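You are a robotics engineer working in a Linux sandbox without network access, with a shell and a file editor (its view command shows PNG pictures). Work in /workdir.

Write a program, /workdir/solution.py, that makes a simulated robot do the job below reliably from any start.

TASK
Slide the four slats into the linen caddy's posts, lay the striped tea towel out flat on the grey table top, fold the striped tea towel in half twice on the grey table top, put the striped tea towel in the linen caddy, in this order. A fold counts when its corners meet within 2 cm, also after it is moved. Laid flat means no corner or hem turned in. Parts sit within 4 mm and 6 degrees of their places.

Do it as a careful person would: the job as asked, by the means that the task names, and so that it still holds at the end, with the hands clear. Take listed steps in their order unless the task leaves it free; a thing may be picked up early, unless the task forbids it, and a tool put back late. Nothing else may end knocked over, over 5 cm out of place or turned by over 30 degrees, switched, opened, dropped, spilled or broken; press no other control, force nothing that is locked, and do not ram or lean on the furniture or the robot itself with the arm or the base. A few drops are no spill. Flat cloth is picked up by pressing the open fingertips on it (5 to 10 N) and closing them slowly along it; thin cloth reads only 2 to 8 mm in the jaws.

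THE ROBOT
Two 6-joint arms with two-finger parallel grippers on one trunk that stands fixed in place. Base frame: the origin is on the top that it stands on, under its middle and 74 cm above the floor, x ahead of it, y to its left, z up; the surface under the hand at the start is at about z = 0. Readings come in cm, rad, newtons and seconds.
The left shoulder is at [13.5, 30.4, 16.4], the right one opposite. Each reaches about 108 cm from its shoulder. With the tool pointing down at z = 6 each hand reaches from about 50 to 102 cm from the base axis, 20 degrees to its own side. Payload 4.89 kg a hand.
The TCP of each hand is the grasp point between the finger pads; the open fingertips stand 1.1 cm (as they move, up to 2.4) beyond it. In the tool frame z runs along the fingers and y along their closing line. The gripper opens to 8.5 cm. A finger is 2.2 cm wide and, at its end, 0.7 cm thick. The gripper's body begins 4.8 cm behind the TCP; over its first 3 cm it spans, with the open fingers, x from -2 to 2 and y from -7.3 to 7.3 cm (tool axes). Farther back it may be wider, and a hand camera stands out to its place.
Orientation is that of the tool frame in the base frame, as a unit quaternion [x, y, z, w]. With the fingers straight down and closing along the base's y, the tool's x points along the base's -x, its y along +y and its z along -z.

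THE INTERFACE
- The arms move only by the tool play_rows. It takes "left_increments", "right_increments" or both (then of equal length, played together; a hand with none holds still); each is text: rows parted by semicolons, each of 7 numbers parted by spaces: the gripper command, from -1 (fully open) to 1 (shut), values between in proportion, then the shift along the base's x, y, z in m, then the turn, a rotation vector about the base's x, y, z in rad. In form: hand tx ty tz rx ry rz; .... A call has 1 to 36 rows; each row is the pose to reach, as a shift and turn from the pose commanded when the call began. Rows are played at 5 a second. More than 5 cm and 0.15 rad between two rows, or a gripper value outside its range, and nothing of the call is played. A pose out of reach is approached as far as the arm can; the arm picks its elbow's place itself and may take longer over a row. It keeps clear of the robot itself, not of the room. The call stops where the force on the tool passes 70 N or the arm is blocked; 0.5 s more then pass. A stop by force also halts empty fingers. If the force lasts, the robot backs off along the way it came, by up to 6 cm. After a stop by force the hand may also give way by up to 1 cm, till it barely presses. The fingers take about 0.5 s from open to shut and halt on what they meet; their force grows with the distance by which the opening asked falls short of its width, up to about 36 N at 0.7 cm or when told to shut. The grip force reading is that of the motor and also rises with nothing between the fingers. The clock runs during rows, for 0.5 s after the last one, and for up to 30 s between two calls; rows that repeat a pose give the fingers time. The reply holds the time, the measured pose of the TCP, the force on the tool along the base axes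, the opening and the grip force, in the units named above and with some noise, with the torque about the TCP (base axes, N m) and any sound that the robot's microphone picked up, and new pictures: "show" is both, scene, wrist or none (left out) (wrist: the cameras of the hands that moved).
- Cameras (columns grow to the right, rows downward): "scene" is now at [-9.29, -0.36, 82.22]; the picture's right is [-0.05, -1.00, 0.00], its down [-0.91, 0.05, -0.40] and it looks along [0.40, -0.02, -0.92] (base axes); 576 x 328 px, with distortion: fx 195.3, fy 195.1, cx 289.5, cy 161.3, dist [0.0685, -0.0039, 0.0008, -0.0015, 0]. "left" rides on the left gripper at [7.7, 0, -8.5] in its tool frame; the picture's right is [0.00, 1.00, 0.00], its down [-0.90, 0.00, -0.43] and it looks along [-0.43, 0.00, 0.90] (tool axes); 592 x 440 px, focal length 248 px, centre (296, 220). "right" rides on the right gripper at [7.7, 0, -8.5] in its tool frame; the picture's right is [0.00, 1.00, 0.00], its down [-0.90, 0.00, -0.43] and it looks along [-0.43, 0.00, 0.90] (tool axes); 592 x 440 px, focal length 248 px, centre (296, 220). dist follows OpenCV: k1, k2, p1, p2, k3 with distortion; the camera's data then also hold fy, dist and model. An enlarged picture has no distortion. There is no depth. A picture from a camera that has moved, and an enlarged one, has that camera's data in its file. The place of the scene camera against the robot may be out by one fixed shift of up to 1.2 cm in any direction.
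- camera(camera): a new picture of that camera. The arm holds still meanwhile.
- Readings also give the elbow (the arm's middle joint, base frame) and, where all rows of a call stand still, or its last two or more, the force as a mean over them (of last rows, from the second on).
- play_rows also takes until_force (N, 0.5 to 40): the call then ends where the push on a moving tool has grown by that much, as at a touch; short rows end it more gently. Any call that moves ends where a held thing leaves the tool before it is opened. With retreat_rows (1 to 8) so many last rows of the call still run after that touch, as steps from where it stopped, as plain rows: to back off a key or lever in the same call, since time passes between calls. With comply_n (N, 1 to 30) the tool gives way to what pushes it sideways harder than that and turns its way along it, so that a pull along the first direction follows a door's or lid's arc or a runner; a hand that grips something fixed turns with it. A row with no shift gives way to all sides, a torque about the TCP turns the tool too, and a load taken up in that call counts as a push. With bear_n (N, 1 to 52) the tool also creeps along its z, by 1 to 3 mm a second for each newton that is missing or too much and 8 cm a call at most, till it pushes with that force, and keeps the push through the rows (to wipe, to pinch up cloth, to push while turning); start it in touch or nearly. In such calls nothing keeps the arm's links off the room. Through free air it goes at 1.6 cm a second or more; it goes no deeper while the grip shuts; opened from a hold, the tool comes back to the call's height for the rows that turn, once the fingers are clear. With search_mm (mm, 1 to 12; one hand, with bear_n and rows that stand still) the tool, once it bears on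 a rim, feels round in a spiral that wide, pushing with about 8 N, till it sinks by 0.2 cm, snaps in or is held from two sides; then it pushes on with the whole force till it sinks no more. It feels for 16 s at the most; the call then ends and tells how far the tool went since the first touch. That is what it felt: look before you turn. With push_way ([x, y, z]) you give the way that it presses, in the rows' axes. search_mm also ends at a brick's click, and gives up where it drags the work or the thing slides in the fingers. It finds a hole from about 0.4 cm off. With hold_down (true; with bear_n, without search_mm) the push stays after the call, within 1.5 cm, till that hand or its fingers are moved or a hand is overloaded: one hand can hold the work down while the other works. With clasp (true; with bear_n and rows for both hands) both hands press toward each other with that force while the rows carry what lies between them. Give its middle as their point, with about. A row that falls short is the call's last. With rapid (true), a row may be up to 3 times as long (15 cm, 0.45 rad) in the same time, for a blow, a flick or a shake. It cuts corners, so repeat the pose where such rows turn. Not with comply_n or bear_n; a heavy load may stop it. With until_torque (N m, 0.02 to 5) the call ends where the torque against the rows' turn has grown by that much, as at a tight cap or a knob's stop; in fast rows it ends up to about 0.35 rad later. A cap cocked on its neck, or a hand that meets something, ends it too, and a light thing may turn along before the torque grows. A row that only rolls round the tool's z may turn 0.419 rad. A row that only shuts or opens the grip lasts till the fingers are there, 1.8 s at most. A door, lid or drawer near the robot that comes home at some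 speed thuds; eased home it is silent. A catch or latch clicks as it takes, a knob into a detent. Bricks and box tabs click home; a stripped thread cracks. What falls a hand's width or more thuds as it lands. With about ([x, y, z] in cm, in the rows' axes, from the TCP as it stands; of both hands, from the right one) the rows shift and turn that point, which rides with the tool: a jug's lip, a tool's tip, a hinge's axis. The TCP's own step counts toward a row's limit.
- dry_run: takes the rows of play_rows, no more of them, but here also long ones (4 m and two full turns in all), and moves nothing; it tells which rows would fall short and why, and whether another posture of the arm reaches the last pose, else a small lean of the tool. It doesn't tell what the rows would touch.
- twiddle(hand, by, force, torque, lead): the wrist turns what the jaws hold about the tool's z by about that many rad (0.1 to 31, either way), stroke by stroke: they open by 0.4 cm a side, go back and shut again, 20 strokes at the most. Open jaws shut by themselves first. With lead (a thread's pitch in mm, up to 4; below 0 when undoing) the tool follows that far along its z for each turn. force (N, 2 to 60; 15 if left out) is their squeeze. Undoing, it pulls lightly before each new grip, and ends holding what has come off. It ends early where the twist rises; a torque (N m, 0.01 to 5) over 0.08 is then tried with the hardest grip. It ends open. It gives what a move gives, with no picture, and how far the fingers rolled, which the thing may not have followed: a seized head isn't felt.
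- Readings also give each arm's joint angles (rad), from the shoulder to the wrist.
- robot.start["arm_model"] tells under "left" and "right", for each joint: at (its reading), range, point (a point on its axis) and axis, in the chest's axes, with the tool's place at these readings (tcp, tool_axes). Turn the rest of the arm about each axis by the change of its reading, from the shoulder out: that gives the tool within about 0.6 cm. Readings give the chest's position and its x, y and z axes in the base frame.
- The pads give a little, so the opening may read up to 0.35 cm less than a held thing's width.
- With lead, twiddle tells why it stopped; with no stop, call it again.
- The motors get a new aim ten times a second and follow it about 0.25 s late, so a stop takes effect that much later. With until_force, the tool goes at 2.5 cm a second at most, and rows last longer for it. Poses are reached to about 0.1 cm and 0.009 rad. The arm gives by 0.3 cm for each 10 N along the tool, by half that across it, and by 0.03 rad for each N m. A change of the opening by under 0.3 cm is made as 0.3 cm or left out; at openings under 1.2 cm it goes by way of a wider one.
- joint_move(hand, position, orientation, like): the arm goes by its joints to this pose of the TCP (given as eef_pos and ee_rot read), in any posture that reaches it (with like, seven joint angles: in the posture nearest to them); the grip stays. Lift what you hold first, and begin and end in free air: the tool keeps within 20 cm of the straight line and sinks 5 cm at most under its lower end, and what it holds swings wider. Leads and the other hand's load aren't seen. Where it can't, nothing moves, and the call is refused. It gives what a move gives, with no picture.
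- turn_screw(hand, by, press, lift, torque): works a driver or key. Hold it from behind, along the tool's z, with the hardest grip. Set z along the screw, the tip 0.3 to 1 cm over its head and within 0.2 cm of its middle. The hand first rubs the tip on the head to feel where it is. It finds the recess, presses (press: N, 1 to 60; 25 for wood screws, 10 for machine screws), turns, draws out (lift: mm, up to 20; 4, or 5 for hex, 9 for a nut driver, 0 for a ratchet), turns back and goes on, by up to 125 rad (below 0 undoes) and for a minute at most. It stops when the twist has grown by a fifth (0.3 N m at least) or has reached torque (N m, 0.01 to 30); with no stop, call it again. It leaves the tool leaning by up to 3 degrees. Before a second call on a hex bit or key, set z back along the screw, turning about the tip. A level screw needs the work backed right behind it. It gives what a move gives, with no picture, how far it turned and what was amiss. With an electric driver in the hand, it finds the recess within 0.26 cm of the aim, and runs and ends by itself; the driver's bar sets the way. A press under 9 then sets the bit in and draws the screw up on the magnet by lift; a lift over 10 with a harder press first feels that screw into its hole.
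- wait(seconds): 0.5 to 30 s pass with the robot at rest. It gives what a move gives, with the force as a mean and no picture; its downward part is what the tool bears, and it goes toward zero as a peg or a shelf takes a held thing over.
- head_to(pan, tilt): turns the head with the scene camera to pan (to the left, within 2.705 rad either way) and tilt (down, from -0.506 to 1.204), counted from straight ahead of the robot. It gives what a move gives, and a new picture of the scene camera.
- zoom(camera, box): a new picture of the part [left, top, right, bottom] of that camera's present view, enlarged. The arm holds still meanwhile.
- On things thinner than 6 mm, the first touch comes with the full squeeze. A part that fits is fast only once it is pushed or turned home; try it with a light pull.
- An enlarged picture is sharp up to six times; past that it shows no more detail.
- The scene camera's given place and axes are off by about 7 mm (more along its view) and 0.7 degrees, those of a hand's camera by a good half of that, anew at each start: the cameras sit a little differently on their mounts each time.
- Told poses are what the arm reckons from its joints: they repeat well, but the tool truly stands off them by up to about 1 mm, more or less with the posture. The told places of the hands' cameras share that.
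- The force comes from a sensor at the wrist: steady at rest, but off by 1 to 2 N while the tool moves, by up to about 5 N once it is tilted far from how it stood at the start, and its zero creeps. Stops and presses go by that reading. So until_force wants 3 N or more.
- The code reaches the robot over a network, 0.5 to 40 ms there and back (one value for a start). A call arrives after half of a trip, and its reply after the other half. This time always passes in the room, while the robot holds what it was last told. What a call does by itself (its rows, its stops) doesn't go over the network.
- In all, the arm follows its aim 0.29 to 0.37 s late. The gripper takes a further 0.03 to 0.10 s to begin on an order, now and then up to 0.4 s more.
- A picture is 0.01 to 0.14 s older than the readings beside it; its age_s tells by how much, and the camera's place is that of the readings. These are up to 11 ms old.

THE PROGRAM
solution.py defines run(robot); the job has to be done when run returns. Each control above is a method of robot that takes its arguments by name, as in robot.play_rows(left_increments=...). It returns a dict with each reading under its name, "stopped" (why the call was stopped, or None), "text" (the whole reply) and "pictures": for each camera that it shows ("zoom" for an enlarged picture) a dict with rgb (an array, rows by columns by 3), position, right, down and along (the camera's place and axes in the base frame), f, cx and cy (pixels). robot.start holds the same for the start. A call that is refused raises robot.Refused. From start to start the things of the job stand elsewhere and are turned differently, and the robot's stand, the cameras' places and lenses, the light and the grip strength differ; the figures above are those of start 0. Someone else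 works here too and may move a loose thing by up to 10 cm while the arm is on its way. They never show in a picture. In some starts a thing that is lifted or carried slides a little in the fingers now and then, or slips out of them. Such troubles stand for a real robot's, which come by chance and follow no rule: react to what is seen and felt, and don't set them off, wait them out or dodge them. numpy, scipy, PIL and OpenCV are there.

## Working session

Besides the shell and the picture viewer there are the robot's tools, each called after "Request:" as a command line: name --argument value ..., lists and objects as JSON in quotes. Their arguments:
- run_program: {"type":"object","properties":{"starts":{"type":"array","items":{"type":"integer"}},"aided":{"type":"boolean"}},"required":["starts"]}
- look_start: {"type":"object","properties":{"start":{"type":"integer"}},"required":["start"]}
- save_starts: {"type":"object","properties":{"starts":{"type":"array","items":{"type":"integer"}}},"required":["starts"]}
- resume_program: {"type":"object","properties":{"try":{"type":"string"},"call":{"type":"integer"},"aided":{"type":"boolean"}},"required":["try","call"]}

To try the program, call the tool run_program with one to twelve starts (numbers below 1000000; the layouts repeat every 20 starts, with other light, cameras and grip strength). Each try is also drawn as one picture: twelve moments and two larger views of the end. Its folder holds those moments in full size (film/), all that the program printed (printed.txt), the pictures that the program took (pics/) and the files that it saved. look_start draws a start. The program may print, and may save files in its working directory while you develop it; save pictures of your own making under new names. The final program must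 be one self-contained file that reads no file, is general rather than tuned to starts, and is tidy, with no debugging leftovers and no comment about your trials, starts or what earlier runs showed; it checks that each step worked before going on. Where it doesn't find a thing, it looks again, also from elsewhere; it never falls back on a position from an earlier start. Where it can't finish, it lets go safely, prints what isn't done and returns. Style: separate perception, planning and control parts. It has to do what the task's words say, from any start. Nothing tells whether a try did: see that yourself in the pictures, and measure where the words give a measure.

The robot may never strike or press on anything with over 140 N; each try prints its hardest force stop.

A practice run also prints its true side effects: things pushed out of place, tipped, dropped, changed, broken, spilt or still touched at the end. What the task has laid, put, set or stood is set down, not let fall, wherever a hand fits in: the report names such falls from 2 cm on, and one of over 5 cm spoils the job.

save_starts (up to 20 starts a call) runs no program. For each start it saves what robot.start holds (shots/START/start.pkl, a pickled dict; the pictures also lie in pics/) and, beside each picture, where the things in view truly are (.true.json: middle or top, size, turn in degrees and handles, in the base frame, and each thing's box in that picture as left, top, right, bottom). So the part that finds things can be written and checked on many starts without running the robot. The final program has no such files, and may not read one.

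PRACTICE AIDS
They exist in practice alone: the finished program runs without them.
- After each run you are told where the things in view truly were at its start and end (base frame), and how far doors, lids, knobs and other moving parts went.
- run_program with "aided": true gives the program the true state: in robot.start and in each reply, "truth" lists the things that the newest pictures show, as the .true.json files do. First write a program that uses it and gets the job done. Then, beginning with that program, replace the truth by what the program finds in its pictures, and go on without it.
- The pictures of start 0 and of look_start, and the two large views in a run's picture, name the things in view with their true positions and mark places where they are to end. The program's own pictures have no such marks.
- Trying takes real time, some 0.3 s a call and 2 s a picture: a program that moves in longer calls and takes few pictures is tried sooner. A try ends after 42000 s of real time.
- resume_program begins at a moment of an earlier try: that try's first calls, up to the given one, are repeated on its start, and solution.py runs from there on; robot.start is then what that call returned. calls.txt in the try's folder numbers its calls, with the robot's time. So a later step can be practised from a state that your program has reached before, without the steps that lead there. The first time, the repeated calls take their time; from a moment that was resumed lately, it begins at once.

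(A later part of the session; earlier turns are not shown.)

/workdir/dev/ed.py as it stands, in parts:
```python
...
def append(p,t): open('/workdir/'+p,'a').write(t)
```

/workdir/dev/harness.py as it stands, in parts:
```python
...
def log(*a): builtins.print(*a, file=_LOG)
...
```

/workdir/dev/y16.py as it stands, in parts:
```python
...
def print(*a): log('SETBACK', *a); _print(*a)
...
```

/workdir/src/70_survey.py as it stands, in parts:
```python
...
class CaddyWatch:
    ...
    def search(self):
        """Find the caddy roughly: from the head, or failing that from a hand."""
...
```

```bash
cd /workdir && cat > dev/t72.py <<'EOF'
import glob,re,ast,sys,numpy as np
rows=[]
for f in sorted(glob.glob('runs/0[6-9]*/log.txt')+glob.glob('runs/11[2-9]*/log.txt')):
    pics=[]; st=False
    L=open(f).read().split('\n')
    for i,l in enumerate(L):
        if l.startswith('STAGE fold1'):
            prev=[x for x in L[:i] if ' PIC ' in x and '([[' in x]
            nxt=[x for x in L[i:] if ' PIC ' in x and '([[' in x and 'fold_across' in x]
            tw=[x for x in L[i:] if x.startswith('TOWEL')]
            if not prev or len(nxt)<4: continue
            g=lambda x: np.array(ast.literal_eval(x[x.index('([['):])[0])
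            a,b,c=g(prev[-1]),g(nxt[0]),g(nxt[3])
            left=np.argsort(-a[:,1])[:2]; right=np.argsort(-a[:,1])[2:]
            try:
                top=[x for x in open(f.replace('log.txt','printed.txt'))]
            except: pass
            s=np.array(re.search(r'size \[([^\]]*)\]',tw[0]).group(1).split(),float)
            rows.append((f[5:17],a[left,0].mean(),a[right,0].mean(),b[left,0].mean(),b[right,0].mean(),s[0],s[2],np.linalg.norm(c[:,None]-c,axis=-1).max()))
for r in rows[-70:]: print(r[0],'before L %.1f R %.1f  after L %.1f R %.1f  swing %.1f | widths %.1f %.1f | spread %.1f'%(*r[1:5],r[3]-r[4],*r[5:]))
EOF
python3 dev/t72.py
```

```text
069_start124 before L 66.1 R 67.9  after L 62.0 R 59.7  swing 2.3 | widths 31.2 31.4 | spread 2.5
069_start124 before L 65.8 R 65.5  after L 62.0 R 59.7  swing 2.3 | widths 31.2 31.6 | spread 2.5
069_start124 before L 63.8 R 66.4  after L 62.0 R 59.7  swing 2.3 | widths 31.0 31.5 | spread 2.5
069_start124 before L 65.7 R 65.6  after L 62.0 R 59.7  swing 2.3 | widths 31.1 31.7 | spread 2.5
069_start124 before L 66.5 R 65.3  after L 62.0 R 59.7  swing 2.3 | widths 30.8 31.2 | spread 2.5
069_start124 before L 68.4 R 67.5  after L 62.0 R 59.7  swing 2.3 | widths 15.6 16.4 | spread 2.5
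069_start126 before L 57.6 R 59.2  after L 57.1 R 55.1  swing 2.0 | widths 31.7 31.2 | spread 3.0
069_start126 before L 60.9 R 60.6  after L 57.1 R 55.1  swing 2.0 | widths 30.6 31.7 | spread 3.0
069_start126 before L 63.3 R 62.0  after L 57.1 R 55.1  swing 2.0 | widths 15.9 15.9 | spread 3.0
071_start140 before L 62.2 R 63.3  after L 64.0 R 62.5  swing 1.5 | widths 15.9 15.9 | spread 3.4
071_start143 before L 64.3 R 63.6  after L 65.2 R 64.3  swing 0.8 | widths 16.0 16.1 | spread 3.1
071_start144 before L 68.1 R 68.9  after L 69.1 R 71.2  swing -2.1 | widths 13.8 15.4 | spread 3.4
071_start145 before L 64.2 R 61.5  after L 64.5 R 63.8  swing 0.7 | widths 15.7 15.9 | spread 3.7
071_start146 before L 64.1 R 63.5  after L 64.1 R 64.4  swing -0.4 | widths 15.7 15.9 | spread 1.3
071_start147 before L 57.9 R 58.5  after L 58.0 R 58.5  swing -0.5 | widths 15.9 15.9 | spread 2.5
071_start149 before L 57.8 R 58.6  after L 57.7 R 57.0  swing 0.8 | widths 15.7 17.2 | spread 3.6
071_start152 before L 68.7 R 65.8  after L 68.9 R 69.0  swing -0.0 | widths 16.0 15.9 | spread 4.1
072_start161 before L 62.6 R 63.7  after L 62.5 R 62.8  swing -0.3 | widths 15.4 16.1 | spread 45.6
072_start162 before L 64.6 R 64.2  after L 64.8 R 64.8  swing 0.0 | widths 16.2 16.1 | spread 45.7
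072_start163 before L 62.2 R 64.4  after L 62.5 R 62.5  swing -0.1 | widths 15.9 15.9 | spread 45.6
072_start164 before L 64.1 R 68.5  after L 66.3 R 63.9  swing 2.4 | widths 15.9 16.6 | spread 45.2
072_start165 before L 64.5 R 63.9  after L 64.7 R 64.3  swing 0.3 | widths 15.5 16.1 | spread 45.6
072_start166 before L 64.3 R 63.7  after L 64.2 R 64.6  swing -0.4 | widths 15.5 16.2 | spread 45.7
072_start167 before L 58.0 R 58.8  after L 59.8 R 58.0  swing 1.8 | widths 15.8 15.9 | spread 46.0
072_start169 before L 58.9 R 59.0  after L 58.7 R 58.5  swing 0.2 | widths 15.7 16.2 | spread 46.1
072_start170 before L 64.5 R 64.6  after L 64.7 R 65.3  swing -0.7 | widths 15.8 15.9 | spread 45.1
072_start171 before L 64.5 R 64.2  after L 66.7 R 64.0  swing 2.7 | widths 15.2 15.9 | spread 45.6
073_start172 before L 69.1 R 68.7  after L 69.7 R 69.4  swing 0.2 | widths 15.9 15.9 | spread 46.0
073_start172 before L 68.2 R 71.4  after L 68.6 R 68.9  swing -0.3 | widths 15.7 16.6 | spread 45.6
073_start173 before L 64.1 R 63.6  after L 64.5 R 64.1  swing 0.4 | widths 15.7 15.9 | spread 45.5
073_start174 before L 68.1 R 68.6  after L 67.4 R 67.2  swing 0.2 | widths 15.8 15.9 | spread 45.8
073_start176 before L 64.5 R 63.8  after L 64.5 R 64.6  swing -0.0 | widths 15.8 15.9 | spread 45.8
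073_start176 before L 63.2 R 63.8  after L 63.6 R 63.6  swing -0.0 | widths 16.0 15.9 | spread 45.8
073_start177 before L 64.2 R 64.0  after L 64.4 R 64.2  swing 0.2 | widths 15.9 15.9 | spread 45.5
073_start178 before L 65.7 R 63.6  after L 64.8 R 65.3  swing -0.6 | widths 15.2 16.1 | spread 45.4
073_start179 before L 63.0 R 64.2  after L 64.2 R 62.9  swing 1.3 | widths 15.9 15.9 | spread 45.6
073_start180 before L 64.3 R 63.8  after L 64.1 R 64.0  swing 0.1 | widths 15.9 15.9 | spread 46.0
073_start180 before L 63.5 R 64.0  after L 64.4 R 63.3  swing 1.1 | widths 15.7 16.1 | spread 45.9
073_start187 before L 59.6 R 58.8  after L 59.5 R 59.7  swing -0.2 | widths 15.9 15.9 | spread 45.6
075_start198 before L 63.9 R 63.5  after L 65.0 R 64.3  swing 0.7 | widths 15.7 16.1 | spread 2.1
087_start202 before L 63.8 R 63.9  after L 64.0 R 63.8  swing 0.2 | widths 15.4 16.2 | spread 1.2
087_start203 before L 64.1 R 63.8  after L 64.3 R 64.5  swing -0.2 | widths 15.7 15.9 | spread 1.8
087_start206 before L 63.8 R 62.9  after L 64.8 R 64.5  swing 0.3 | widths 15.7 15.9 | spread 2.0
087_start208 before L 63.9 R 63.6  after L 63.9 R 64.2  swing -0.2 | widths 15.8 16.1 | spread 1.0
087_start209 before L 59.0 R 58.5  after L 60.0 R 59.0  swing 1.0 | widths 15.7 15.9 | spread 1.4
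087_start210 before L 64.0 R 63.8  after L 64.3 R 64.2  swing 0.1 | widths 15.6 15.7 | spread 1.4
087_start211 before L 64.2 R 64.2  after L 64.4 R 64.4  swing 0.0 | widths 15.7 15.7 | spread 1.3
087_start213 before L 64.2 R 64.0  after L 65.4 R 64.3  swing 1.1 | widths 15.6 15.7 | spread 1.1
088_start214 before L 62.7 R 69.1  after L 62.7 R 62.6  swing 0.1 | widths 15.8 16.2 | spread 1.1
088_start215 before L 64.2 R 64.0  after L 63.9 R 64.3  swing -0.4 | widths 15.7 15.9 | spread 1.1
088_start217 before L 64.2 R 64.2  after L 64.1 R 63.7  swing 0.4 | widths 15.3 15.9 | spread 1.4
088_start218 before L 63.3 R 64.0  after L 63.8 R 63.3  swing 0.5 | widths 15.9 15.9 | spread 1.1
088_start219 before L 61.0 R 64.0  after L 61.1 R 61.0  swing 0.1 | widths 15.7 16.2 | spread 1.3
088_start220 before L 63.8 R 63.7  after L 64.3 R 63.8  swing 0.6 | widths 15.7 15.9 | spread 1.2
088_start222 before L 63.9 R 63.8  after L 65.4 R 63.8  swing 1.6 | widths 15.8 16.2 | spread 1.4
088_start223 before L 64.2 R 63.8  after L 65.0 R 64.3  swing 0.6 | widths 15.8 15.9 | spread 1.3
088_start224 before L 69.5 R 68.8  after L 71.6 R 69.4  swing 2.2 | widths 15.0 15.9 | spread 1.4
088_start225 before L 64.0 R 63.8  after L 64.3 R 64.1  swing 0.2 | widths 15.8 16.1 | spread 1.7
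112_start237 before L 64.7 R 63.6  after L 67.5 R 64.5  swing 3.0 | widths 14.2 15.9 | spread 3.2
112_start238 before L 63.1 R 63.9  after L 64.8 R 63.2  swing 1.5 | widths 15.9 15.9 | spread 1.1
112_start239 before L 64.3 R 63.8  after L 64.1 R 64.9  swing -0.8 | widths 15.6 15.9 | spread 1.2
112_start240 before L 64.2 R 63.9  after L 64.4 R 64.0  swing 0.4 | widths 15.8 16.1 | spread 1.1
112_start241 before L 62.8 R 64.0  after L 62.9 R 63.0  swing -0.1 | widths 15.7 15.9 | spread 1.4
112_start242 before L 64.0 R 63.5  after L 64.0 R 64.0  swing 0.0 | widths 15.5 15.9 | spread 1.3
112_start243 before L 63.6 R 63.6  after L 64.0 R 64.5  swing -0.5 | widths 15.8 16.1 | spread 1.1
112_start244 before L 68.8 R 68.8  after L 68.7 R 68.8  swing -0.1 | widths 15.5 16.1 | spread 1.1
112_start245 before L 64.3 R 64.0  after L 64.1 R 64.0  swing 0.0 | widths 15.4 16.1 | spread 1.5
112_start246 before L 64.3 R 64.0  after L 64.3 R 64.5  swing -0.2 | widths 15.9 15.9 | spread 1.0
112_start247 before L 59.0 R 59.0  after L 59.5 R 59.6  swing -0.1 | widths 15.8 16.2 | spread 1.6
112_start248 before L 64.0 R 63.8  after L 64.2 R 64.0  swing 0.2 | widths 15.9 15.9 | spread 1.2
```

```bash
cd /workdir && ls old; grep -n -A3 "def edge_slide" old/src_v*/54_towel_plans.py | grep -v '"""' | head -5; grep -n "ends = \|0\.58" old/src_v*/*.py dev/y*.py dev/x*.py dev/e*.py | head -40; cat src/60_control.py
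```

```text
final_v1.py
src_v1
src_v10
src_v11
src_v12
src_v13
src_v14
src_v2
src_v3
src_v4
src_v5
src_v6
src_v7
src_v8
src_v9
old/src_v10/54_towel_plans.py:184:def edge_slide(towel, corner, inside, goal):
old/src_v10/54_towel_plans.py-187-    corners = towel.oblong()
--
old/src_v11/54_towel_plans.py:183:def edge_slide(towel, corner, inside, goal):
old/src_v11/54_towel_plans.py-186-    corners = towel.oblong()
old/src_v1/74_towel.py:69:                ends = hem_ends(towel, self.room)
old/src_v10/54_towel_plans.py:188:    ends = 0.42 * corners[[NEAR_RIGHT, NEAR_LEFT]] + 0.58 * corners[[FAR_RIGHT, FAR_LEFT]]
old/src_v10/74_towel.py:207:        ends = None if self.failures or self.turnovers >= 3 else hem_ends(towel, self.room)
old/src_v11/54_towel_plans.py:187:    ends = 0.42 * corners[[NEAR_RIGHT, NEAR_LEFT]] + 0.58 * corners[[FAR_RIGHT, FAR_LEFT]]
old/src_v11/74_towel.py:207:        ends = None if self.failures or self.turnovers >= 3 else hem_ends(towel, self.room)
old/src_v12/54_towel_plans.py:189:    ends = 0.42 * corners[[NEAR_RIGHT, NEAR_LEFT]] + 0.58 * corners[[FAR_RIGHT, FAR_LEFT]]
old/src_v12/74_towel.py:211:        ends = None if self.failures or self.turnovers >= 3 else hem_ends(towel, self.room)
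old/src_v13/54_towel_plans.py:193:    ends = 0.42 * corners[[NEAR_RIGHT, NEAR_LEFT]] + 0.58 * corners[[FAR_RIGHT, FAR_LEFT]]
old/src_v13/74_towel.py:211:        ends = None if self.failures or self.turnovers >= 3 else hem_ends(towel, self.room)
old/src_v14/54_towel_plans.py:188:    ends = 0.42 * corners[[NEAR_RIGHT, NEAR_LEFT]] + 0.58 * corners[[FAR_RIGHT, FAR_LEFT]]
old/src_v14/74_towel.py:206:        ends = hem_ends(towel, self.room) if self.failures < patience and self.turnovers < 3 * patience else None
old/src_v2/74_towel.py:102:                ends = hem_ends(towel, self.room)
old/src_v3/74_towel.py:106:                ends = hem_ends(towel, self.room)
old/src_v4/54_towel_plans.py:162:    ends = [corners[[NEAR_RIGHT, FAR_RIGHT]].mean(axis=0), corners[[NEAR_LEFT, FAR_LEFT]].mean(axis=0)]
old/src_v4/74_towel.py:137:                ends = hem_ends(towel, self.room)
old/src_v5/54_towel_plans.py:173:    ends = [corners[[NEAR_RIGHT, FAR_RIGHT]].mean(axis=0), corners[[NEAR_LEFT, FAR_LEFT]].mean(axis=0)]
old/src_v5/74_towel.py:145:                ends = hem_ends(towel, self.room, farther=count % 3 == 0)
old/src_v6/54_towel_plans.py:181:    ends = [corners[[NEAR_RIGHT, FAR_RIGHT]].mean(axis=0), corners[[NEAR_LEFT, FAR_LEFT]].mean(axis=0)]
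old/src_v6/74_towel.py:154:                ends = hem_ends(towel, self.room)
old/src_v7/54_towel_plans.py:193:    ends = [corners[[NEAR_RIGHT, FAR_RIGHT]].mean(axis=0), corners[[NEAR_LEFT, FAR_LEFT]].mean(axis=0)]
old/src_v7/74_towel.py:53:        starts, ends = (dict(zip(strokes, poses)) for poses in zip(*strokes.values()))
old/src_v7/74_towel.py:162:                ends = hem_ends(towel, self.room)
old/src_v8/54_towel_plans.py:197:    ends = [corners[[NEAR_RIGHT, FAR_RIGHT]].mean(axis=0), corners[[NEAR_LEFT, FAR_LEFT]].mean(axis=0)]
old/src_v8/74_towel.py:218:        ends = hem_ends(towel, self.room)
old/src_v9/54_towel_plans.py:189:    ends = 0.42 * corners[[NEAR_RIGHT, NEAR_LEFT]] + 0.58 * corners[[FAR_RIGHT, FAR_LEFT]]
old/src_v9/74_towel.py:208:        ends = None if self.failures or self.turnovers >= 3 else hem_ends(towel, self.room)
dev/y6.py:38:            ends = hem_ends(t, f.room)
dev/e.py:43:        ends = None if self.failures or self.turnovers >= 3 else hem_ends(towel, self.room)
dev/e.py:106:sub(P,"ends = [corners[[NEAR_RIGHT, FAR_RIGHT]].mean(axis=0), corners[[NEAR_LEFT, FAR_LEFT]].mean(axis=0)]","ends = 0.42 * corners[[NEAR_RIGHT, NEAR_LEFT]] + 0.58 * corners[[FAR_RIGHT, FAR_LEFT]]")
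dev/e1.py:155:        ends = hem_ends(towel, self.room)
dev/e2.py:137:                ends = hem_ends(towel, self.room)
dev/e8.py:56:    ends = [corners[[NEAR_RIGHT, FAR_RIGHT]].mean(axis=0), corners[[NEAR_LEFT, FAR_LEFT]].mean(axis=0)]


# ======================================================================================
# Control
# ======================================================================================

MOST_ROWS = 36
CLEAR_HEIGHT = 13.0


class Setback(Exception):
    """A step has not worked; the message says what is amiss."""


def keep_trying(step, recover, tries, failure):
    """Repeat a step until it returns something, and recover from each setback on the way."""
    for _ in range(tries):
        try:
            outcome = step()
            if outcome:
                return outcome
        except Setback as setback:
            print(f"Setback: {setback}")
            for _ in range(2):
                with suppress(Setback):
                    recover()
                    break
    raise Setback(failure)


class Arms:
    """Moves the two hands and keeps track of what they were last told."""

    def __init__(self, robot):
        self.robot = robot
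        self.reading = robot.start
        self.aims = {hand: self.pose(hand) for hand in HANDS}
        self.widths = {hand: min(self.opening(hand), FULL_OPENING) for hand in HANDS}

    def pose(self, hand):
        return Pose(np.array(self.reading[f"{hand}_eef_pos"]), Rotation.from_quat(self.reading[f"{hand}_ee_rot"]))

    def force(self, hand):
        return np.array(self.reading[f"{hand}_wrist_force"])

    def opening(self, hand):
        return float(self.reading[f"{hand}_opening"])

    def row(self, hand, pose, width):
        aim = self.aims[hand]
        numbers = [1 - 2 * width / FULL_OPENING, *(pose.place - aim.place) / 100,
                   *(pose.turn * aim.turn.inv()).as_rotvec()]
        return " ".join(f"{number:.5f}" for number in numbers)

    def follow(self, paths, widths=None, **options):
        """Play paths of equal length, with an opening for each row; returns why they stopped, if so."""
        count = len(next(iter(paths.values())))
        widths = {hand: [self.widths[hand]] * count for hand in paths} | (widths or {})
        for first in range(0, count, MOST_ROWS):
            rows = range(first, min(first + MOST_ROWS, count))
            texts = {f"{hand}_increments": "; ".join(self.row(hand, path[k], widths[hand][k]) for k in rows)
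                     for hand, path in paths.items()}
            try:
                self.reading = self.robot.play_rows(**texts, **options)
            except self.robot.Refused as refusal:
                raise Setback(f"a move was refused: {refusal}") from refusal
            stopped = self.reading["stopped"] or ("out of reach" in self.reading["text"] and "a pose is out of reach")
            for hand, path in paths.items():
                self.aims[hand] = self.pose(hand) if stopped else path[rows[-1]]
                self.widths[hand] = widths[hand][rows[-1]]
            if stopped:
                return stopped
        return None

    def complete(self, paths, width):
        widths = None if width is None else {hand: [width] * len(path) for hand, path in paths.items()}
        stopped = self.follow(paths, widths)
        if stopped:
            raise Setback(stopped)

    def move(self, *stages, step=4.5, width=None):
        """Go straight to each set of poses in turn."""
        self.complete(paths_through(self.aims, stages, step), width)

    def lead(self, *stances, step=2.5, width=None):
        """Take up each of these stances in turn."""
        self.complete(stance_paths([stances[0].of(self.aims), *stances], step), width)

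    def travel(self, goals, height=CLEAR_HEIGHT, **options):
        """Go to these poses by a way that keeps above this height."""
        over = {hand: raised(goal, height) for hand, goal in goals.items()}
        stages = [over, goals] if any(goal.place[2] < height - 0.5 for goal in goals.values()) else [goals]
        if any(self.aims[hand].place[2] < height - 0.5 for hand in goals):
            stages.insert(0, {hand: raised(self.aims[hand], height) for hand in goals})
        self.move(*stages, **options)

    def trim(self, hand, goal):
        """Take out what is left between a hand and its goal."""
        for _ in range(3):
            pose = self.pose(hand)
            if distance(pose.place[:2], goal.place[:2]) < 0.03 and (pose.turn * goal.turn.inv()).magnitude() < 0.003:
                break
            self.aims[hand] = pose
            self.move({hand: goal})

    def shift(self, hands, shift, step=4.5):
        self.move({hand: self.aims[hand].shifted(shift) for hand in hands}, step=step)

    def grip(self, hands, width):
        self.follow({hand: [self.aims[hand]] for hand in hands}, {hand: [width] for hand in hands})

    def rest(self, seconds=0.5):
        self.reading = self.robot.wait(seconds=seconds)

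    def push(self, hand, shift, force, step=0.3):
        """Go slowly until the push has grown by this force; tells whether it did."""
        start = self.aims[hand]
        parts = np.linspace(0, 1, int(np.ceil(np.linalg.norm(shift) / step)) + 1)[1:]
        stopped = self.follow({hand: [start.shifted(part * np.asarray(shift)) for part in parts]}, until_force=force)
        if stopped:
            self.aims[hand] = start.shifted(unit(shift) * ((self.pose(hand).place - start.place) @ unit(shift)))
        return bool(stopped)

    def drag(self, hand, goal, step):
        """Bear down on what the fingertips touch, and draw it along to the goal."""
        goal = goal.shifted((self.aims[hand].place[2] - goal.place[2]) * UP)
        stopped = self.follow(straight_paths(self.aims, {hand: goal}, step), bear_n=4.0)
        self.aims[hand] = self.pose(hand)
        if stopped:
            raise Setback(stopped)


class Cameras:
    """Takes enlarged pictures, corrected for how each hand camera truly sits on its mount."""

    def __init__(self, robot, arms):
        self.robot = robot
        self.arms = arms
        self.whole = {name: View.of(picture) for name, picture in robot.start["pictures"].items()}
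        self.corrections = {name: np.zeros(6) for name in self.whole}

    def look(self, name, points):
        """A picture of the part of the camera's view that holds these points."""
        whole = self.whole[name]
        if name in HANDS:
            mount = Pose(CAMERA_PLACE, Rotation.from_matrix(CAMERA_AXES.T))
            whole = replace(whole, camera=self.arms.pose(name) * mount)
        pixels = whole.pixels(points)
        low = np.clip(pixels.min(axis=0) - 8, 0, whole.size - 100)
        high = np.clip(pixels.max(axis=0) + 8, low + 60, whole.size)
        reply = self.robot.zoom(camera=name, box=[int(edge) for edge in (*low, *high)])
        return View.of(reply["pictures"]["zoom"]).remounted(self.corrections[name])
```

```bash
cd /workdir && for d in runs/112_*; do echo -n "${d: -3} "; grep -B1 "STAGE fold2" $d/log.txt | head -1 | cut -c1-75 | tr '\n' ' '; grep "TOWEL caddy" $d/log.txt | head -1 | cut -c1-75 | tr '\n' ' '; grep -A1 "STAGE prepat" $d/log.txt | tail -1 | sed 's/.*\]\],//' ; done; cat src/00_head.py src/90_run.py; cat dev/ed.py; cat build.sh
```

```text
237 TOWEL  area 0.26 size [15.37 22.44 16.38 22.69] uneven 0.8 oblong [[50.8, - TOWEL caddy area 0.27 size [22.16 15.83 22.94 17.2 ] uneven 1.3 oblong [[33  0.27, 3.4)
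238 TOWEL  area 0.26 size [15.9  23.58 15.42 22.16] uneven 0.7 oblong [[49.6, - TOWEL caddy area 0.26 size [23.27 15.47 21.64 14.75] uneven 1.5 oblong [[33  0.25, 5.4)
239 TOWEL  area 0.26 size [15.93 23.05 15.93 22.07] uneven 0.7 oblong [[49.4, - TOWEL caddy area 0.26 size [22.31 16.22 22.64 15.5 ] uneven 1.4 oblong [[36  0.26, 3.6)
240 TOWEL  area 0.27 size [15.94 23.4  16.86 22.35] uneven 0.6 oblong [[48.4, - TOWEL caddy area 0.26 size [22.49 16.44 23.18 15.14] uneven 1.2 oblong [[37  0.26, 3.7)
241 TOWEL  area 0.26 size [15.15 23.76 15.07 22.15] uneven 1.0 oblong [[47.8, - TOWEL caddy area 0.27 size [23.4  15.95 23.42 14.18] uneven 1.6 oblong [[34  0.26, 4.1)
242 TOWEL  area 0.27 size [16.72 22.67 16.03 22.67] uneven 0.5 oblong [[48.8, - TOWEL caddy area 0.26 size [22.35 16.48 22.98 15.69] uneven 1.6 oblong [[34  0.26, 3.0)
243 TOWEL  area 0.27 size [16.69 22.8  16.31 22.54] uneven 0.6 oblong [[48.4, - TOWEL caddy area 0.26 size [22.65 16.04 22.87 15.74] uneven 1.5 oblong [[34  0.26, 3.3)
244 TOWEL  area 0.27 size [16.13 23.04 16.63 23.22] uneven 0.7 oblong [[53.3, - TOWEL caddy area 0.26 size [22.86 16.64 23.31 15.01] uneven 1.4 oblong [[42  0.26, 3.1)
245 TOWEL  area 0.27 size [16.56 22.56 16.67 22.33] uneven 1.0 oblong [[48.6, - TOWEL caddy area 0.26 size [22.58 16.55 22.71 16.21] uneven 1.3 oblong [[33  0.26, 3.5)
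246 TOWEL  area 0.27 size [16.82 22.62 15.23 21.9 ] uneven 0.9 oblong [[48.9, - TOWEL caddy area 0.25 size [22.64 15.66 21.63 15.3 ] uneven 1.9 oblong [[33  0.25, 5.6)
247 TOWEL  area 0.26 size [15.92 22.67 16.49 22.31] uneven 0.9 oblong [[44.5, - TOWEL caddy area 0.26 size [22.58 16.63 22.89 15.37] uneven 1.5 oblong [[28  0.26, 3.8)
248 TOWEL  area 0.27 size [16.24 23.52 15.4  22.03] uneven 0.8 oblong [[48.6, - TOWEL caddy area 0.25 size [22.89 16.58 21.15 15.18] uneven 1.5 oblong [[35  0.25, 5.5)
"""Build the linen caddy, then spread, fold and stow the tea towel.

Lengths are in cm and angles in rad, in the robot's base frame, unless a name says otherwise.
The file has five parts: geometry, perception, planning, control and the job itself.
"""
import itertools
from collections import Counter
from contextlib import suppress
from dataclasses import astuple, dataclass, replace

import cv2
import numpy as np
from scipy import ndimage
from scipy.optimize import least_squares
from scipy.spatial.transform import Rotation

LEFT, RIGHT = "left", "right"
HANDS = (LEFT, RIGHT)
OTHER = {LEFT: RIGHT, RIGHT: LEFT}
UP = np.array([0.0, 0.0, 1.0])

# The arms.
SIDE = {LEFT: 1.0, RIGHT: -1.0}
ARM_BASE = {LEFT: np.array([6.0, 42.0]), RIGHT: np.array([6.0, -42.0])}
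ARM_LENGTH = 80.0
WRIST_OFFSET = 13.5
WRIST_RANGE = 2.9
LEAST_REACH = 28.0

# The gripper and its camera, in the tool frame.
FINGERS_DOWN = Rotation.from_quat([0.0, 1.0, 0.0, 0.0])
FULL_OPENING = 8.5
TOOL_LENGTH = 21.0
FINGERTIP = 2.45
FINGER_HALF_WIDTH = 1.1
CAMERA_PLACE = np.array([7.7, 0.0, -8.5])
CAMERA_AXES = np.array([[0.0, 1.0, 0.0], [-0.9028, 0.0, -0.43], [-0.43, 0.0, 0.9028]])
CLEAR_SIGHT = np.array([-0.15, 0.0, 0.9887])

# The caddy (x along its long side) and its slats.
CADDY_HALF = np.array([14.75, 11.75])
CADDY_FLOOR = 0.8
POST_TOP = 6.4
POST_PLACE = np.array([13.97, 10.97])
POST_HALF = 0.78
SLOT_HALF = 0.37
SLOT_DEPTH = 1.0
LONG_SLAT, SHORT_SLAT = 25.9, 19.9
SLAT_HEIGHT = 5.0
SLAT_THICKNESS = 0.6
SLAT_TOP = CADDY_FLOOR + SLAT_HEIGHT
EDGE_RADIUS = 0.03

# The towel; its stripes run along the long hems.
TOWEL_LONG, TOWEL_SHORT = 46.0, 30.8


# ======================================================================================
# The job: from start to end
# ======================================================================================

def run(robot):
    arms = Arms(robot)
    cameras = Cameras(robot, arms)
    watch = CaddyWatch(arms, cameras)
    to_do = ["sliding in the slats", "laying out, folding and stowing the towel"]
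    try:
        keep_trying(watch.get_bearings, watch.stand_back, 3, "the caddy can't be located")
        SlatFitter(arms, cameras, watch).fit_all()
        to_do.pop(0)
        flaws = TowelFolder(arms, cameras, watch).put_away()
        print(f"Not done properly: {'; '.join(flaws)}." if flaws else "Done: the folded towel lies in the finished caddy.")
    except Setback as setback:
        print(f"Not done: {'; '.join(to_do)} ({setback}).")
    with suppress(Setback):
        watch.stand_back()
def sub(p,a,b,n=1):
    p='/workdir/'+p; s=open(p).read(); assert a in s,(p,a); open(p,'w').write(s.replace(a,b) if n==0 else s.replace(a,b,n))
def between(p,a,b,new):
    p='/workdir/'+p; s=open(p).read(); i=s.index(a); j=s.index(b,i) if b else len(s); open(p,'w').write(s[:i]+new+s[j:])
def append(p,t): open('/workdir/'+p,'a').write(t)
#!/bin/bash
# usage: build.sh [experiment]   (no argument: the final program)
cd /workdir
if [ -z "$1" ]; then cat src/*.py > solution.py; else cat src/*.py dev/harness.py dev/common.py dev/$1.py > solution.py; fi
python3 -m py_compile solution.py && wc -l solution.py
mkdir -p /tmp/099_start1 && cd /tmp/099_start1 && python3 -c "import runpy; runpy.run_path('/workdir/solution.py')['run']; print('loads')"
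```

```bash
cd /workdir && cp -r src old/src_v15 && for d in runs/112_*; do echo -n "${d: -3} "; grep "^CADDY" $d/log.txt | tr '\n' ' '; grep "staged\|traced/pat\|/pat/travel" $d/log.txt | tail -1 | sed 's/.*| r //' | cut -c1-40; done; cat dev/harness.py dev/common.py dev/precheck.py; sed -n 1,107p src/10_geometry.py; cat src/50_poses.py
```

```text
237 CADDY 45.20779453162819 7.445915121408344 -2.024968097335132e-05 0.001724430239514167 [54.63, 3.96, 7.44] y0.0 F[-0.2, 0.8, 0.
238 CADDY 45.4525889443739 7.547481140181368 -2.9172315768314624e-05 0.00022970363509268763 [54.23, 4.22, 7.41] y0.1 F[-0.4, -0.1, 0
239 CADDY 49.05155421172871 6.760510062216303 -1.9024016603444364e-05 0.05467293404085965 [59.45, 2.53, 7.44] y2.7 F[-0.2, 0.2, 0.
240 CADDY 49.11616576152685 16.547222679444136 -1.4282953573916813e-05 0.12538268885542922 [60.07, 13.87, 7.44] y6.8 F[-1.4, 0.5, 1
241 CADDY 46.38205167429884 8.067584702062554 -2.070822084070231e-05 0.013829251721883146 [57.01, 4.47, 7.37] y0.7 F[-0.2, -0.1, 1
242 CADDY 46.65615050878226 7.527323452062873 -7.828231405486536e-06 0.006533640856866069 [56.26, 2.59, 7.36] y0.5 F[-0.5, 0.0, 0.
243 CADDY 46.523164768296084 8.083631407115343 -2.384621205724675e-05 -0.017392015102612617 [56.86, 3.96, 7.37] y-0.9 F[0.8, -0.3, 0
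244 CADDY 54.090156405473806 16.63152454568518 4.2539288789133454e-06 0.046137209365533643 [64.92, 12.3, 7.29] y2.3 F[0.0, 0.3, 0.1
245 CADDY 45.54008175846713 7.623418708996848 -1.7981035346576834e-05 -3.1405804845031104 [56.14, 2.95, 7.42] y-0.3 F[-0.2, -0.2, 
246 CADDY 45.525982559451926 7.495203423997546 -1.9444460879017024e-05 -0.0009877283152096305 [54.27, 4.05, 7.4] y-0.1 F[-0.1, -0.1, 1
247 CADDY 40.306654500791794 7.430204094453944 -2.178400958548346e-05 -0.0005152486644633369 [51.31, 2.96, 7.39] y0.1 F[-0.1, -0.6, 0
248 CADDY 48.29567372909143 7.9573941493680795 -1.8416346939565846e-05 0.03830014812515923 [56.87, 3.94, 7.37] y2.1 F[0.5, 1.2, 0.0


# ---------------- development harness ----------------
import pickle, time, sys, traceback, os
np.set_printoptions(precision=2, suppress=True, linewidth=200)
_LOG = open('log.txt', 'w', buffering=1)
import builtins
def log(*a): builtins.print(*a, file=_LOG)
class Spy:
    def __init__(s, robot):
        s._r = robot; s.start = robot.start; s.Refused = robot.Refused; s.n = 0; s.last = robot.start; s.truth = robot.start.get('truth')
    def __getattr__(s, name):
        f = getattr(s._r, name)
        def call(**kw):
            who = '/'.join(fr.name for fr in traceback.extract_stack()[:-1] if fr.filename == traceback.extract_stack()[-1].filename and fr.name not in ('run', 'follow', 'traced', '<listcomp>', '<dictcomp>', '<genexpr>', '<lambda>'))[-48:]
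            try: r = f(**kw)
            except Exception as e:
                log('REFUSED', who, name, repr(e)[:300]); raise
            s.n += 1
            if 'clock' in r:
                s.last = r
                hs = [h for h in HANDS if h + '_increments' in kw] or (HANDS if name != 'dry_run' else [])
                log('#%d t=%.1f %s' % (s.n, r['clock'], who), *['| %s %s y%.1f F%s T%s op%s' % (h[0], r[h + '_eef_pos'], np.degrees(wrap(Pose(0, Rotation.from_quat(r[h + '_ee_rot'])).yaw + np.pi)), r[h + '_wrist_force'], r[h + '_wrist_torque'], r[h + '_opening']) for h in hs], ('STOP ' + r['stopped'][:90]) if r['stopped'] else '')
                extra = [l for l in r['text'].split('\n') if not l.startswith(('clock', 'left_', 'right_', 'chest', 'head', 'stopped', 'left joints', 'right joints'))]
                if extra: log('  NOTE', *extra)
            for cam, pic in (r.get('pictures') or {}).items():
                s.truth = r.get('truth')
                pickle.dump(dict(pic=pic, cam=kw.get('camera'), who=who, truth=s.truth, last={k: v for k, v in s.last.items() if k not in ('pictures', 'text', 'truth')}), open('snap_%03d.pkl' % s.n, 'wb'))
                log('#%d PIC %s %s' % (s.n, kw.get('camera'), who), *[(t['own_corners'], t['lies_open'], t['top_z']) for t in s.truth or [] if 'own_corners' in t and SHOW_TOWEL])
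            return r
        return call
SHOW_TOWEL = False
def brief(x):
    if isinstance(x, Pose): return 'P(%s y%.2f)' % (x.place.round(2), np.degrees(x.yaw))
    if isinstance(x, Body): return 'B' + brief(x.pose) + str(np.degrees(x.pose.turn.as_euler('ZYX'))[1:].round(1))
    if isinstance(x, Fit): return 'Fit(%s a=%.2f n=%d)' % (brief(x.body), x.agreement, sum(m.expected for m in x.matches))
    if isinstance(x, dict): return '{' + ', '.join('%s: %s' % (k, brief(v)) for k, v in x.items()) + '}'
    if isinstance(x, (list, tuple)): return '[' + ', '.join(brief(v) for v in x[:8]) + ']'
    if isinstance(x, np.ndarray): return str(x.round(2).tolist()) if x.size <= 16 else 'arr%s' % (x.shape,)
    if isinstance(x, (float, np.floating)): return '%.3f' % x
    if x is None or isinstance(x, (str, int, bool, np.bool_)): return str(x)
    if hasattr(x, '__dataclass_fields__') and not isinstance(x, (View, EdgeMatches, Grid)): return type(x).__name__ + '(' + ', '.join(brief(getattr(x, k)) for k in x.__dataclass_fields__) + ')'
    return type(x).__name__
def trace(owner, *names):
    for name in names:
        f = globals().get(name) if owner is None else getattr(owner, name, None)
        if f is None: continue
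        def make(f, name):
            def traced(*a, **k):
                t = time.process_time()
                try: r = f(*a, **k)
                except Setback as e:
                    log('  !', name, 'SETBACK', e); raise
                log('  >', name, brief(r)[:600], '(%.1fs)' % (time.process_time() - t)); return r
            return traced
        if owner is None: globals()[name] = make(f, name)
        else: setattr(owner, name, make(f, name))
def prepared(robot):
    spy = Spy(robot)
    if set(spy.start.get('pictures') or {}) != {'scene', 'left', 'right'} or 'left_eef_pos' not in spy.start:
        st = dict(spy.wait(seconds=0.5)); st['pictures'] = {c: spy.camera(camera=c)['pictures'][c] for c in ('left', 'right', 'scene')}; st['truth'] = spy.truth; spy.start = st
    return spy
def seed():
    import re
    return int(re.findall(r'start(\d+)', os.getcwd())[-1])
SHOW_TOWEL = True
N = int(os.path.basename(os.getcwd())[:3])
trace(None, 'find_room', 'hem_ends', 'first_holds', 'second_hold', 'overhang_in'); trace(ClothHands, 'tighten', 'pinch')
def describe(t, tag):
    log('TOWEL', tag, 'area %.2f' % (t.area / TOWEL_LONG / TOWEL_SHORT), 'size', t.size(), 'uneven %.1f' % t.unevenness(), 'oblong', t.oblong().round(1).tolist(), [(c.place.round(1).tolist(), round(float(c.score), 2)) for c in t.corners if c.score > 0.3]); return t
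_look = TowelFolder.glance
def overview(self, *a):
    t = _look(self, *a); return t and describe(t, '')
def look(self, *a): return overview(self, *a)
TowelFolder.glance = look
def true_corners(robot):
    return np.array([t['own_corners'] for t in robot.truth if 'own_corners' in t][0])
def true_overhang(view, room, x):
    c = true_corners(SPY[0]); c = c[(c[:, 1] < room.right + 2) & (c[:, 2] < 4)]
    if not len(c): return 2.8
    o = np.sign(room.right - c[:, 1]) * np.hypot(room.right - c[:, 1], 1.1 * np.minimum(c[:, 2] - 0.1, 0))
    log('TEST overhang', o); return o.mean()
def peek(tag=''):
    s = SPY[0]; p = np.array(s.last['right_eef_pos']); log('TEST', tag, Hold.of({RIGHT: Pose(p, Rotation.from_quat(s.last['right_ee_rot']))}).poses()[RIGHT].outward(FINGERTIP * UP), s.last['right_opening'])
    SPY[1].look('scene', np.r_[block(p - [3, 0, 0], (15, 18), 0), [p + [0, 0, 5]]])
SPY = []
def run(robot):
    try: go(robot)
    except Setback as e: print('FAILED', e)
def begin(robot):
    robot = prepared(robot); SPY.append(robot); arms = Arms(robot); cams = Cameras(robot, arms); watch = CaddyWatch(arms, cams)
    SPY.append(cams)
    return arms, cams, watch, TowelFolder(arms, cams, watch)
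def stage(name): log('STAGE', name, SPY[0].n)
def resumed(robot, src):
    import re
    arms, cams, watch, f = begin(robot)
    for l in open('/workdir/runs/%s_start%d/log.txt' % (src, seed())):
        w = l.split()
        if l.startswith('CORR'): cams.corrections[w[1]] = np.array(w[2:], float)
        if l.startswith('CADDY'): watch.caddy = caddy_body(Pose(np.array(w[1:4], float), spin(float(w[4])))); watch.filled = {0, 1, 2, 3}
        m = re.search(r'find_room Room\(([-\d.]+), ([-\d.]+)', l)
        if m: f.room = Room(float(m.group(1)), float(m.group(2)), watch.caddy)
    for h in HANDS: log('CORR', h, *cams.corrections[h])
    log('CADDY', *watch.caddy.pose.place, watch.caddy.pose.yaw); log('find_room', brief(f.room))
    return arms, cams, watch, f
def peek(tag=''):
    s = SPY[0]; p = np.array(s.last['right_eef_pos']); tip = Pose(p, Rotation.from_quat(s.last['right_ee_rot'])).outward(FINGERTIP * UP); log('TEST', tag, tip, s.last['right_opening'])
    if tag in ('hanging', 'wall', 'in'): SPY[1].look('scene', np.r_[block(p, (15, 18), 0), [p + [0, 0, 5]]])
    else: SPY[1].look(RIGHT, SPY[1].arms.pose(RIGHT).outward(block((-1, 0), (8, 7), 0.1) + [0, 0, 3]))
"""runs solution.py on a fake robot that replays pictures of an earlier run, to catch harness errors"""
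import sys, os, runpy, pickle, traceback, re
sys.path.insert(0,'/workdir/dev')
from smoke import Fake, rec, np
run=sys.argv[1] if len(sys.argv)>1 else '073_start187'
P=[int(l.split()[0][1:]) for l in open(f'/workdir/runs/{run}/log.txt') if ' PIC ' in l]
class F(Fake):
    k=0
    def zoom(s,camera,box):
        s.k+=1
        if s.k>12: raise SystemExit('ok so far')
        r=rec(run,P[s.k-1]); return dict(pictures={'zoom':r['pic']},truth=r['truth'],text='')
os.makedirs('/tmp/099_start1',exist_ok=True); os.chdir('/tmp/099_start1')
rb=F(); rb.r['clock']=0.
runpy.run_path('/workdir/solution.py')['run'](rb)


# ======================================================================================
# Geometry
# ======================================================================================

def unit(vector):
    vector = np.asarray(vector, float)
    return vector / np.maximum(np.linalg.norm(vector, axis=-1, keepdims=True), 1e-9)


def distance(a, b):
    return float(np.linalg.norm(np.subtract(a, b)))


def heading(vector):
    return float(np.arctan2(vector[1], vector[0]))


def direction(angle):
    return np.array([np.cos(angle), np.sin(angle)])


def left_of(vector):
    return np.array([-vector[1], vector[0]])


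def at_height(xy, z=0.0):
    return np.array([xy[0], xy[1], z], float)


def wrap(angle, period=2 * np.pi):
    return (angle + period / 2) % period - period / 2


def spin(angle):
    return Rotation.from_rotvec(angle * UP)


def main_axis(points):
    return np.linalg.eigh(np.cov(points.T))[1][:, -1]


def block(middle, half, top):
    """The eight corners of an upright block that stands on the table."""
    signs = itertools.product((-1, 1), (-1, 1), (0, 1))
    return np.array([[middle[0] + a * half[0], middle[1] + b * half[1], c * top] for a, b, c in signs])


@dataclass(frozen=True)
class Pose:
    place: np.ndarray
    turn: Rotation

    @property
    def yaw(self):
        return heading(self.turn.apply([1.0, 0.0, 0.0]))

    def outward(self, points):
        """From this frame to the base frame."""
        return self.turn.apply(points) + self.place

    def inward(self, points):
        """From the base frame to this frame."""
        return self.turn.inv().apply(np.asarray(points) - self.place)

    def shifted(self, shift):
        return Pose(self.place + shift, self.turn)

    def nudged(self, change):
        """Moved by a shift and a rotation vector, both in its own axes."""
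        return Pose(self.outward(change[:3]), self.turn * Rotation.from_rotvec(change[3:]))

    def near(self, other, length, angle):
        return distance(self.place, other.place) < length and (self.turn * other.turn.inv()).magnitude() < angle

    def inverse(self):
        return Pose(self.inward(np.zeros(3)), self.turn.inv())

    def __mul__(self, other):
        return Pose(self.outward(other.place), self.turn * other.turn)


@dataclass(frozen=True)
class Grid:
    """A map of the table from above: rows run along x and columns along y."""
    low: tuple
    high: tuple
    cell: float

    @property
    def shape(self):
        return tuple(int(round((b - a) / self.cell)) for a, b in zip(self.low, self.high))

    def places(self, cells):
        return np.add(self.low, np.asarray(cells, float) * self.cell)

    def cells(self, places):
        return (np.asarray(places, float)[..., :2] - self.low) / self.cell

    def points(self, z):
        flat = self.places(np.moveaxis(np.indices(self.shape), 0, -1))
        return np.dstack([flat, np.full(self.shape, z)])

    def sample(self, image, places):
        cells = np.moveaxis(self.cells(places), -1, 0)
        return ndimage.map_coordinates(image.astype(np.float32), cells, order=1)


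# ======================================================================================
# Planning: poses and paths of the hands
# ======================================================================================

def hand_pose(place, yaw, pitch=0.0):
    """Fingers down, the camera looking toward yaw; a positive pitch makes it look more steeply."""
    return Pose(np.array(place, float), spin(yaw) * Rotation.from_rotvec([0.0, pitch, 0.0]) * FINGERS_DOWN)


def viewpoint(target, yaw, pitch, stand_off):
    """The pose from which a hand's camera sees the target beside the fingers."""
    turn = hand_pose(target, yaw, pitch).turn
    return Pose(target - turn.apply(stand_off * CLEAR_SIGHT + CAMERA_PLACE), turn)


def tip_reach(width):
    """How far the fingertips stand beyond the TCP at this opening."""
    return FINGERTIP - 0.0243 * max(width - 1.07, 0.0) ** 2


def finger_skin(width):
    """Points on the fingers, in the tool frame; they get thicker toward the gripper's body."""
    heights = np.linspace(0.0, 7.0, 15)
    thickness = np.interp(heights, [2.0, 3.7, 5.0], [0.8, 1.5, 3.1])
    return np.array([[x * FINGER_HALF_WIDTH, side * (width / 2 + part * thick), tip_reach(width) - height]
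                     for height, thick in zip(heights, thickness)
                     for x, side, part in itertools.product((-1, 0, 1), (-1, 1), np.linspace(0, 1, 6))])


def arm_heading(hand, place):
    offset = np.asarray(place)[:2] - ARM_BASE[hand]
    return heading(offset) + SIDE[hand] * np.arcsin(min(WRIST_OFFSET / np.linalg.norm(offset), 1.0))


def wrist_angle(hand, place, yaw):
    return wrap(yaw - arm_heading(hand, place))


def easier_yaw(hand, place, yaw):
    """Of the two yaws with the same closing line, the one that twists the wrist less."""
    return yaw if abs(wrist_angle(hand, place, yaw)) <= np.pi / 2 else wrap(yaw + np.pi)


def reach_to_spare(hand, place):
    """How much farther out a hand could go at this height, with its fingers down."""
    stretched = np.sqrt(max(ARM_LENGTH ** 2 - (place[2] + 7.0) ** 2, 0.0)) + 10.0
    return np.hypot(stretched, WRIST_OFFSET) - distance(place[:2], ARM_BASE[hand])


def within_reach(hand, place):
    return distance(place[:2], ARM_BASE[hand]) > LEAST_REACH and reach_to_spare(hand, place) > 1.5


def yaw_and_lean(hand, pose):
    """A hand's turn as a yaw inside the wrist's range and a lean."""
    turn = pose.turn * FINGERS_DOWN.inv()
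    yaw = 2 * np.arctan2(*turn.as_quat()[2:])
    yaw = arm_heading(hand, pose.place) + wrist_angle(hand, pose.place, yaw)
    return np.r_[yaw, (spin(-yaw) * turn).as_rotvec()]


def eased(rows):
    """Fractions of a way that speed up and slow down, and never step farther than 1 / rows."""
    ramp = np.array([0.2, 0.5, 0.8] if rows > 3 else [0.5] if rows > 1 else [])
    steps = np.r_[ramp, np.ones(max(int(np.ceil(rows - 2 * ramp.sum())), 1)), ramp[::-1]]
    return np.cumsum(steps) / steps.sum()


def straight_paths(starts, goals, step):
    """Paths on which the hands arrive together, going at most so many cm in a row."""
    turns = {hand: (yaw_and_lean(hand, starts[hand]), yaw_and_lean(hand, goals[hand])) for hand in goals}
    rows = max(max(distance(starts[hand].place, goals[hand].place), 32 * distance(*turns[hand])) for hand in goals)
    paths = {hand: [] for hand in goals}
    for part, (hand, (first, last)) in itertools.product(eased(rows / step), turns.items()):
        yaw, *lean = first + part * (last - first)
        place = starts[hand].place + part * (goals[hand].place - starts[hand].place)
        paths[hand].append(Pose(place, spin(yaw) * Rotation.from_rotvec(lean) * FINGERS_DOWN))
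    return paths


def paths_through(starts, stages, step):
    paths = {hand: [] for hand in stages[0]}
    for before, stage in zip([starts, *stages], stages):
        for hand, path in straight_paths(before, stage, step).items():
            paths[hand] += path
    return paths


def raised(pose, height):
    return pose.shifted(max(height - pose.place[2], 0.0) * UP)
```

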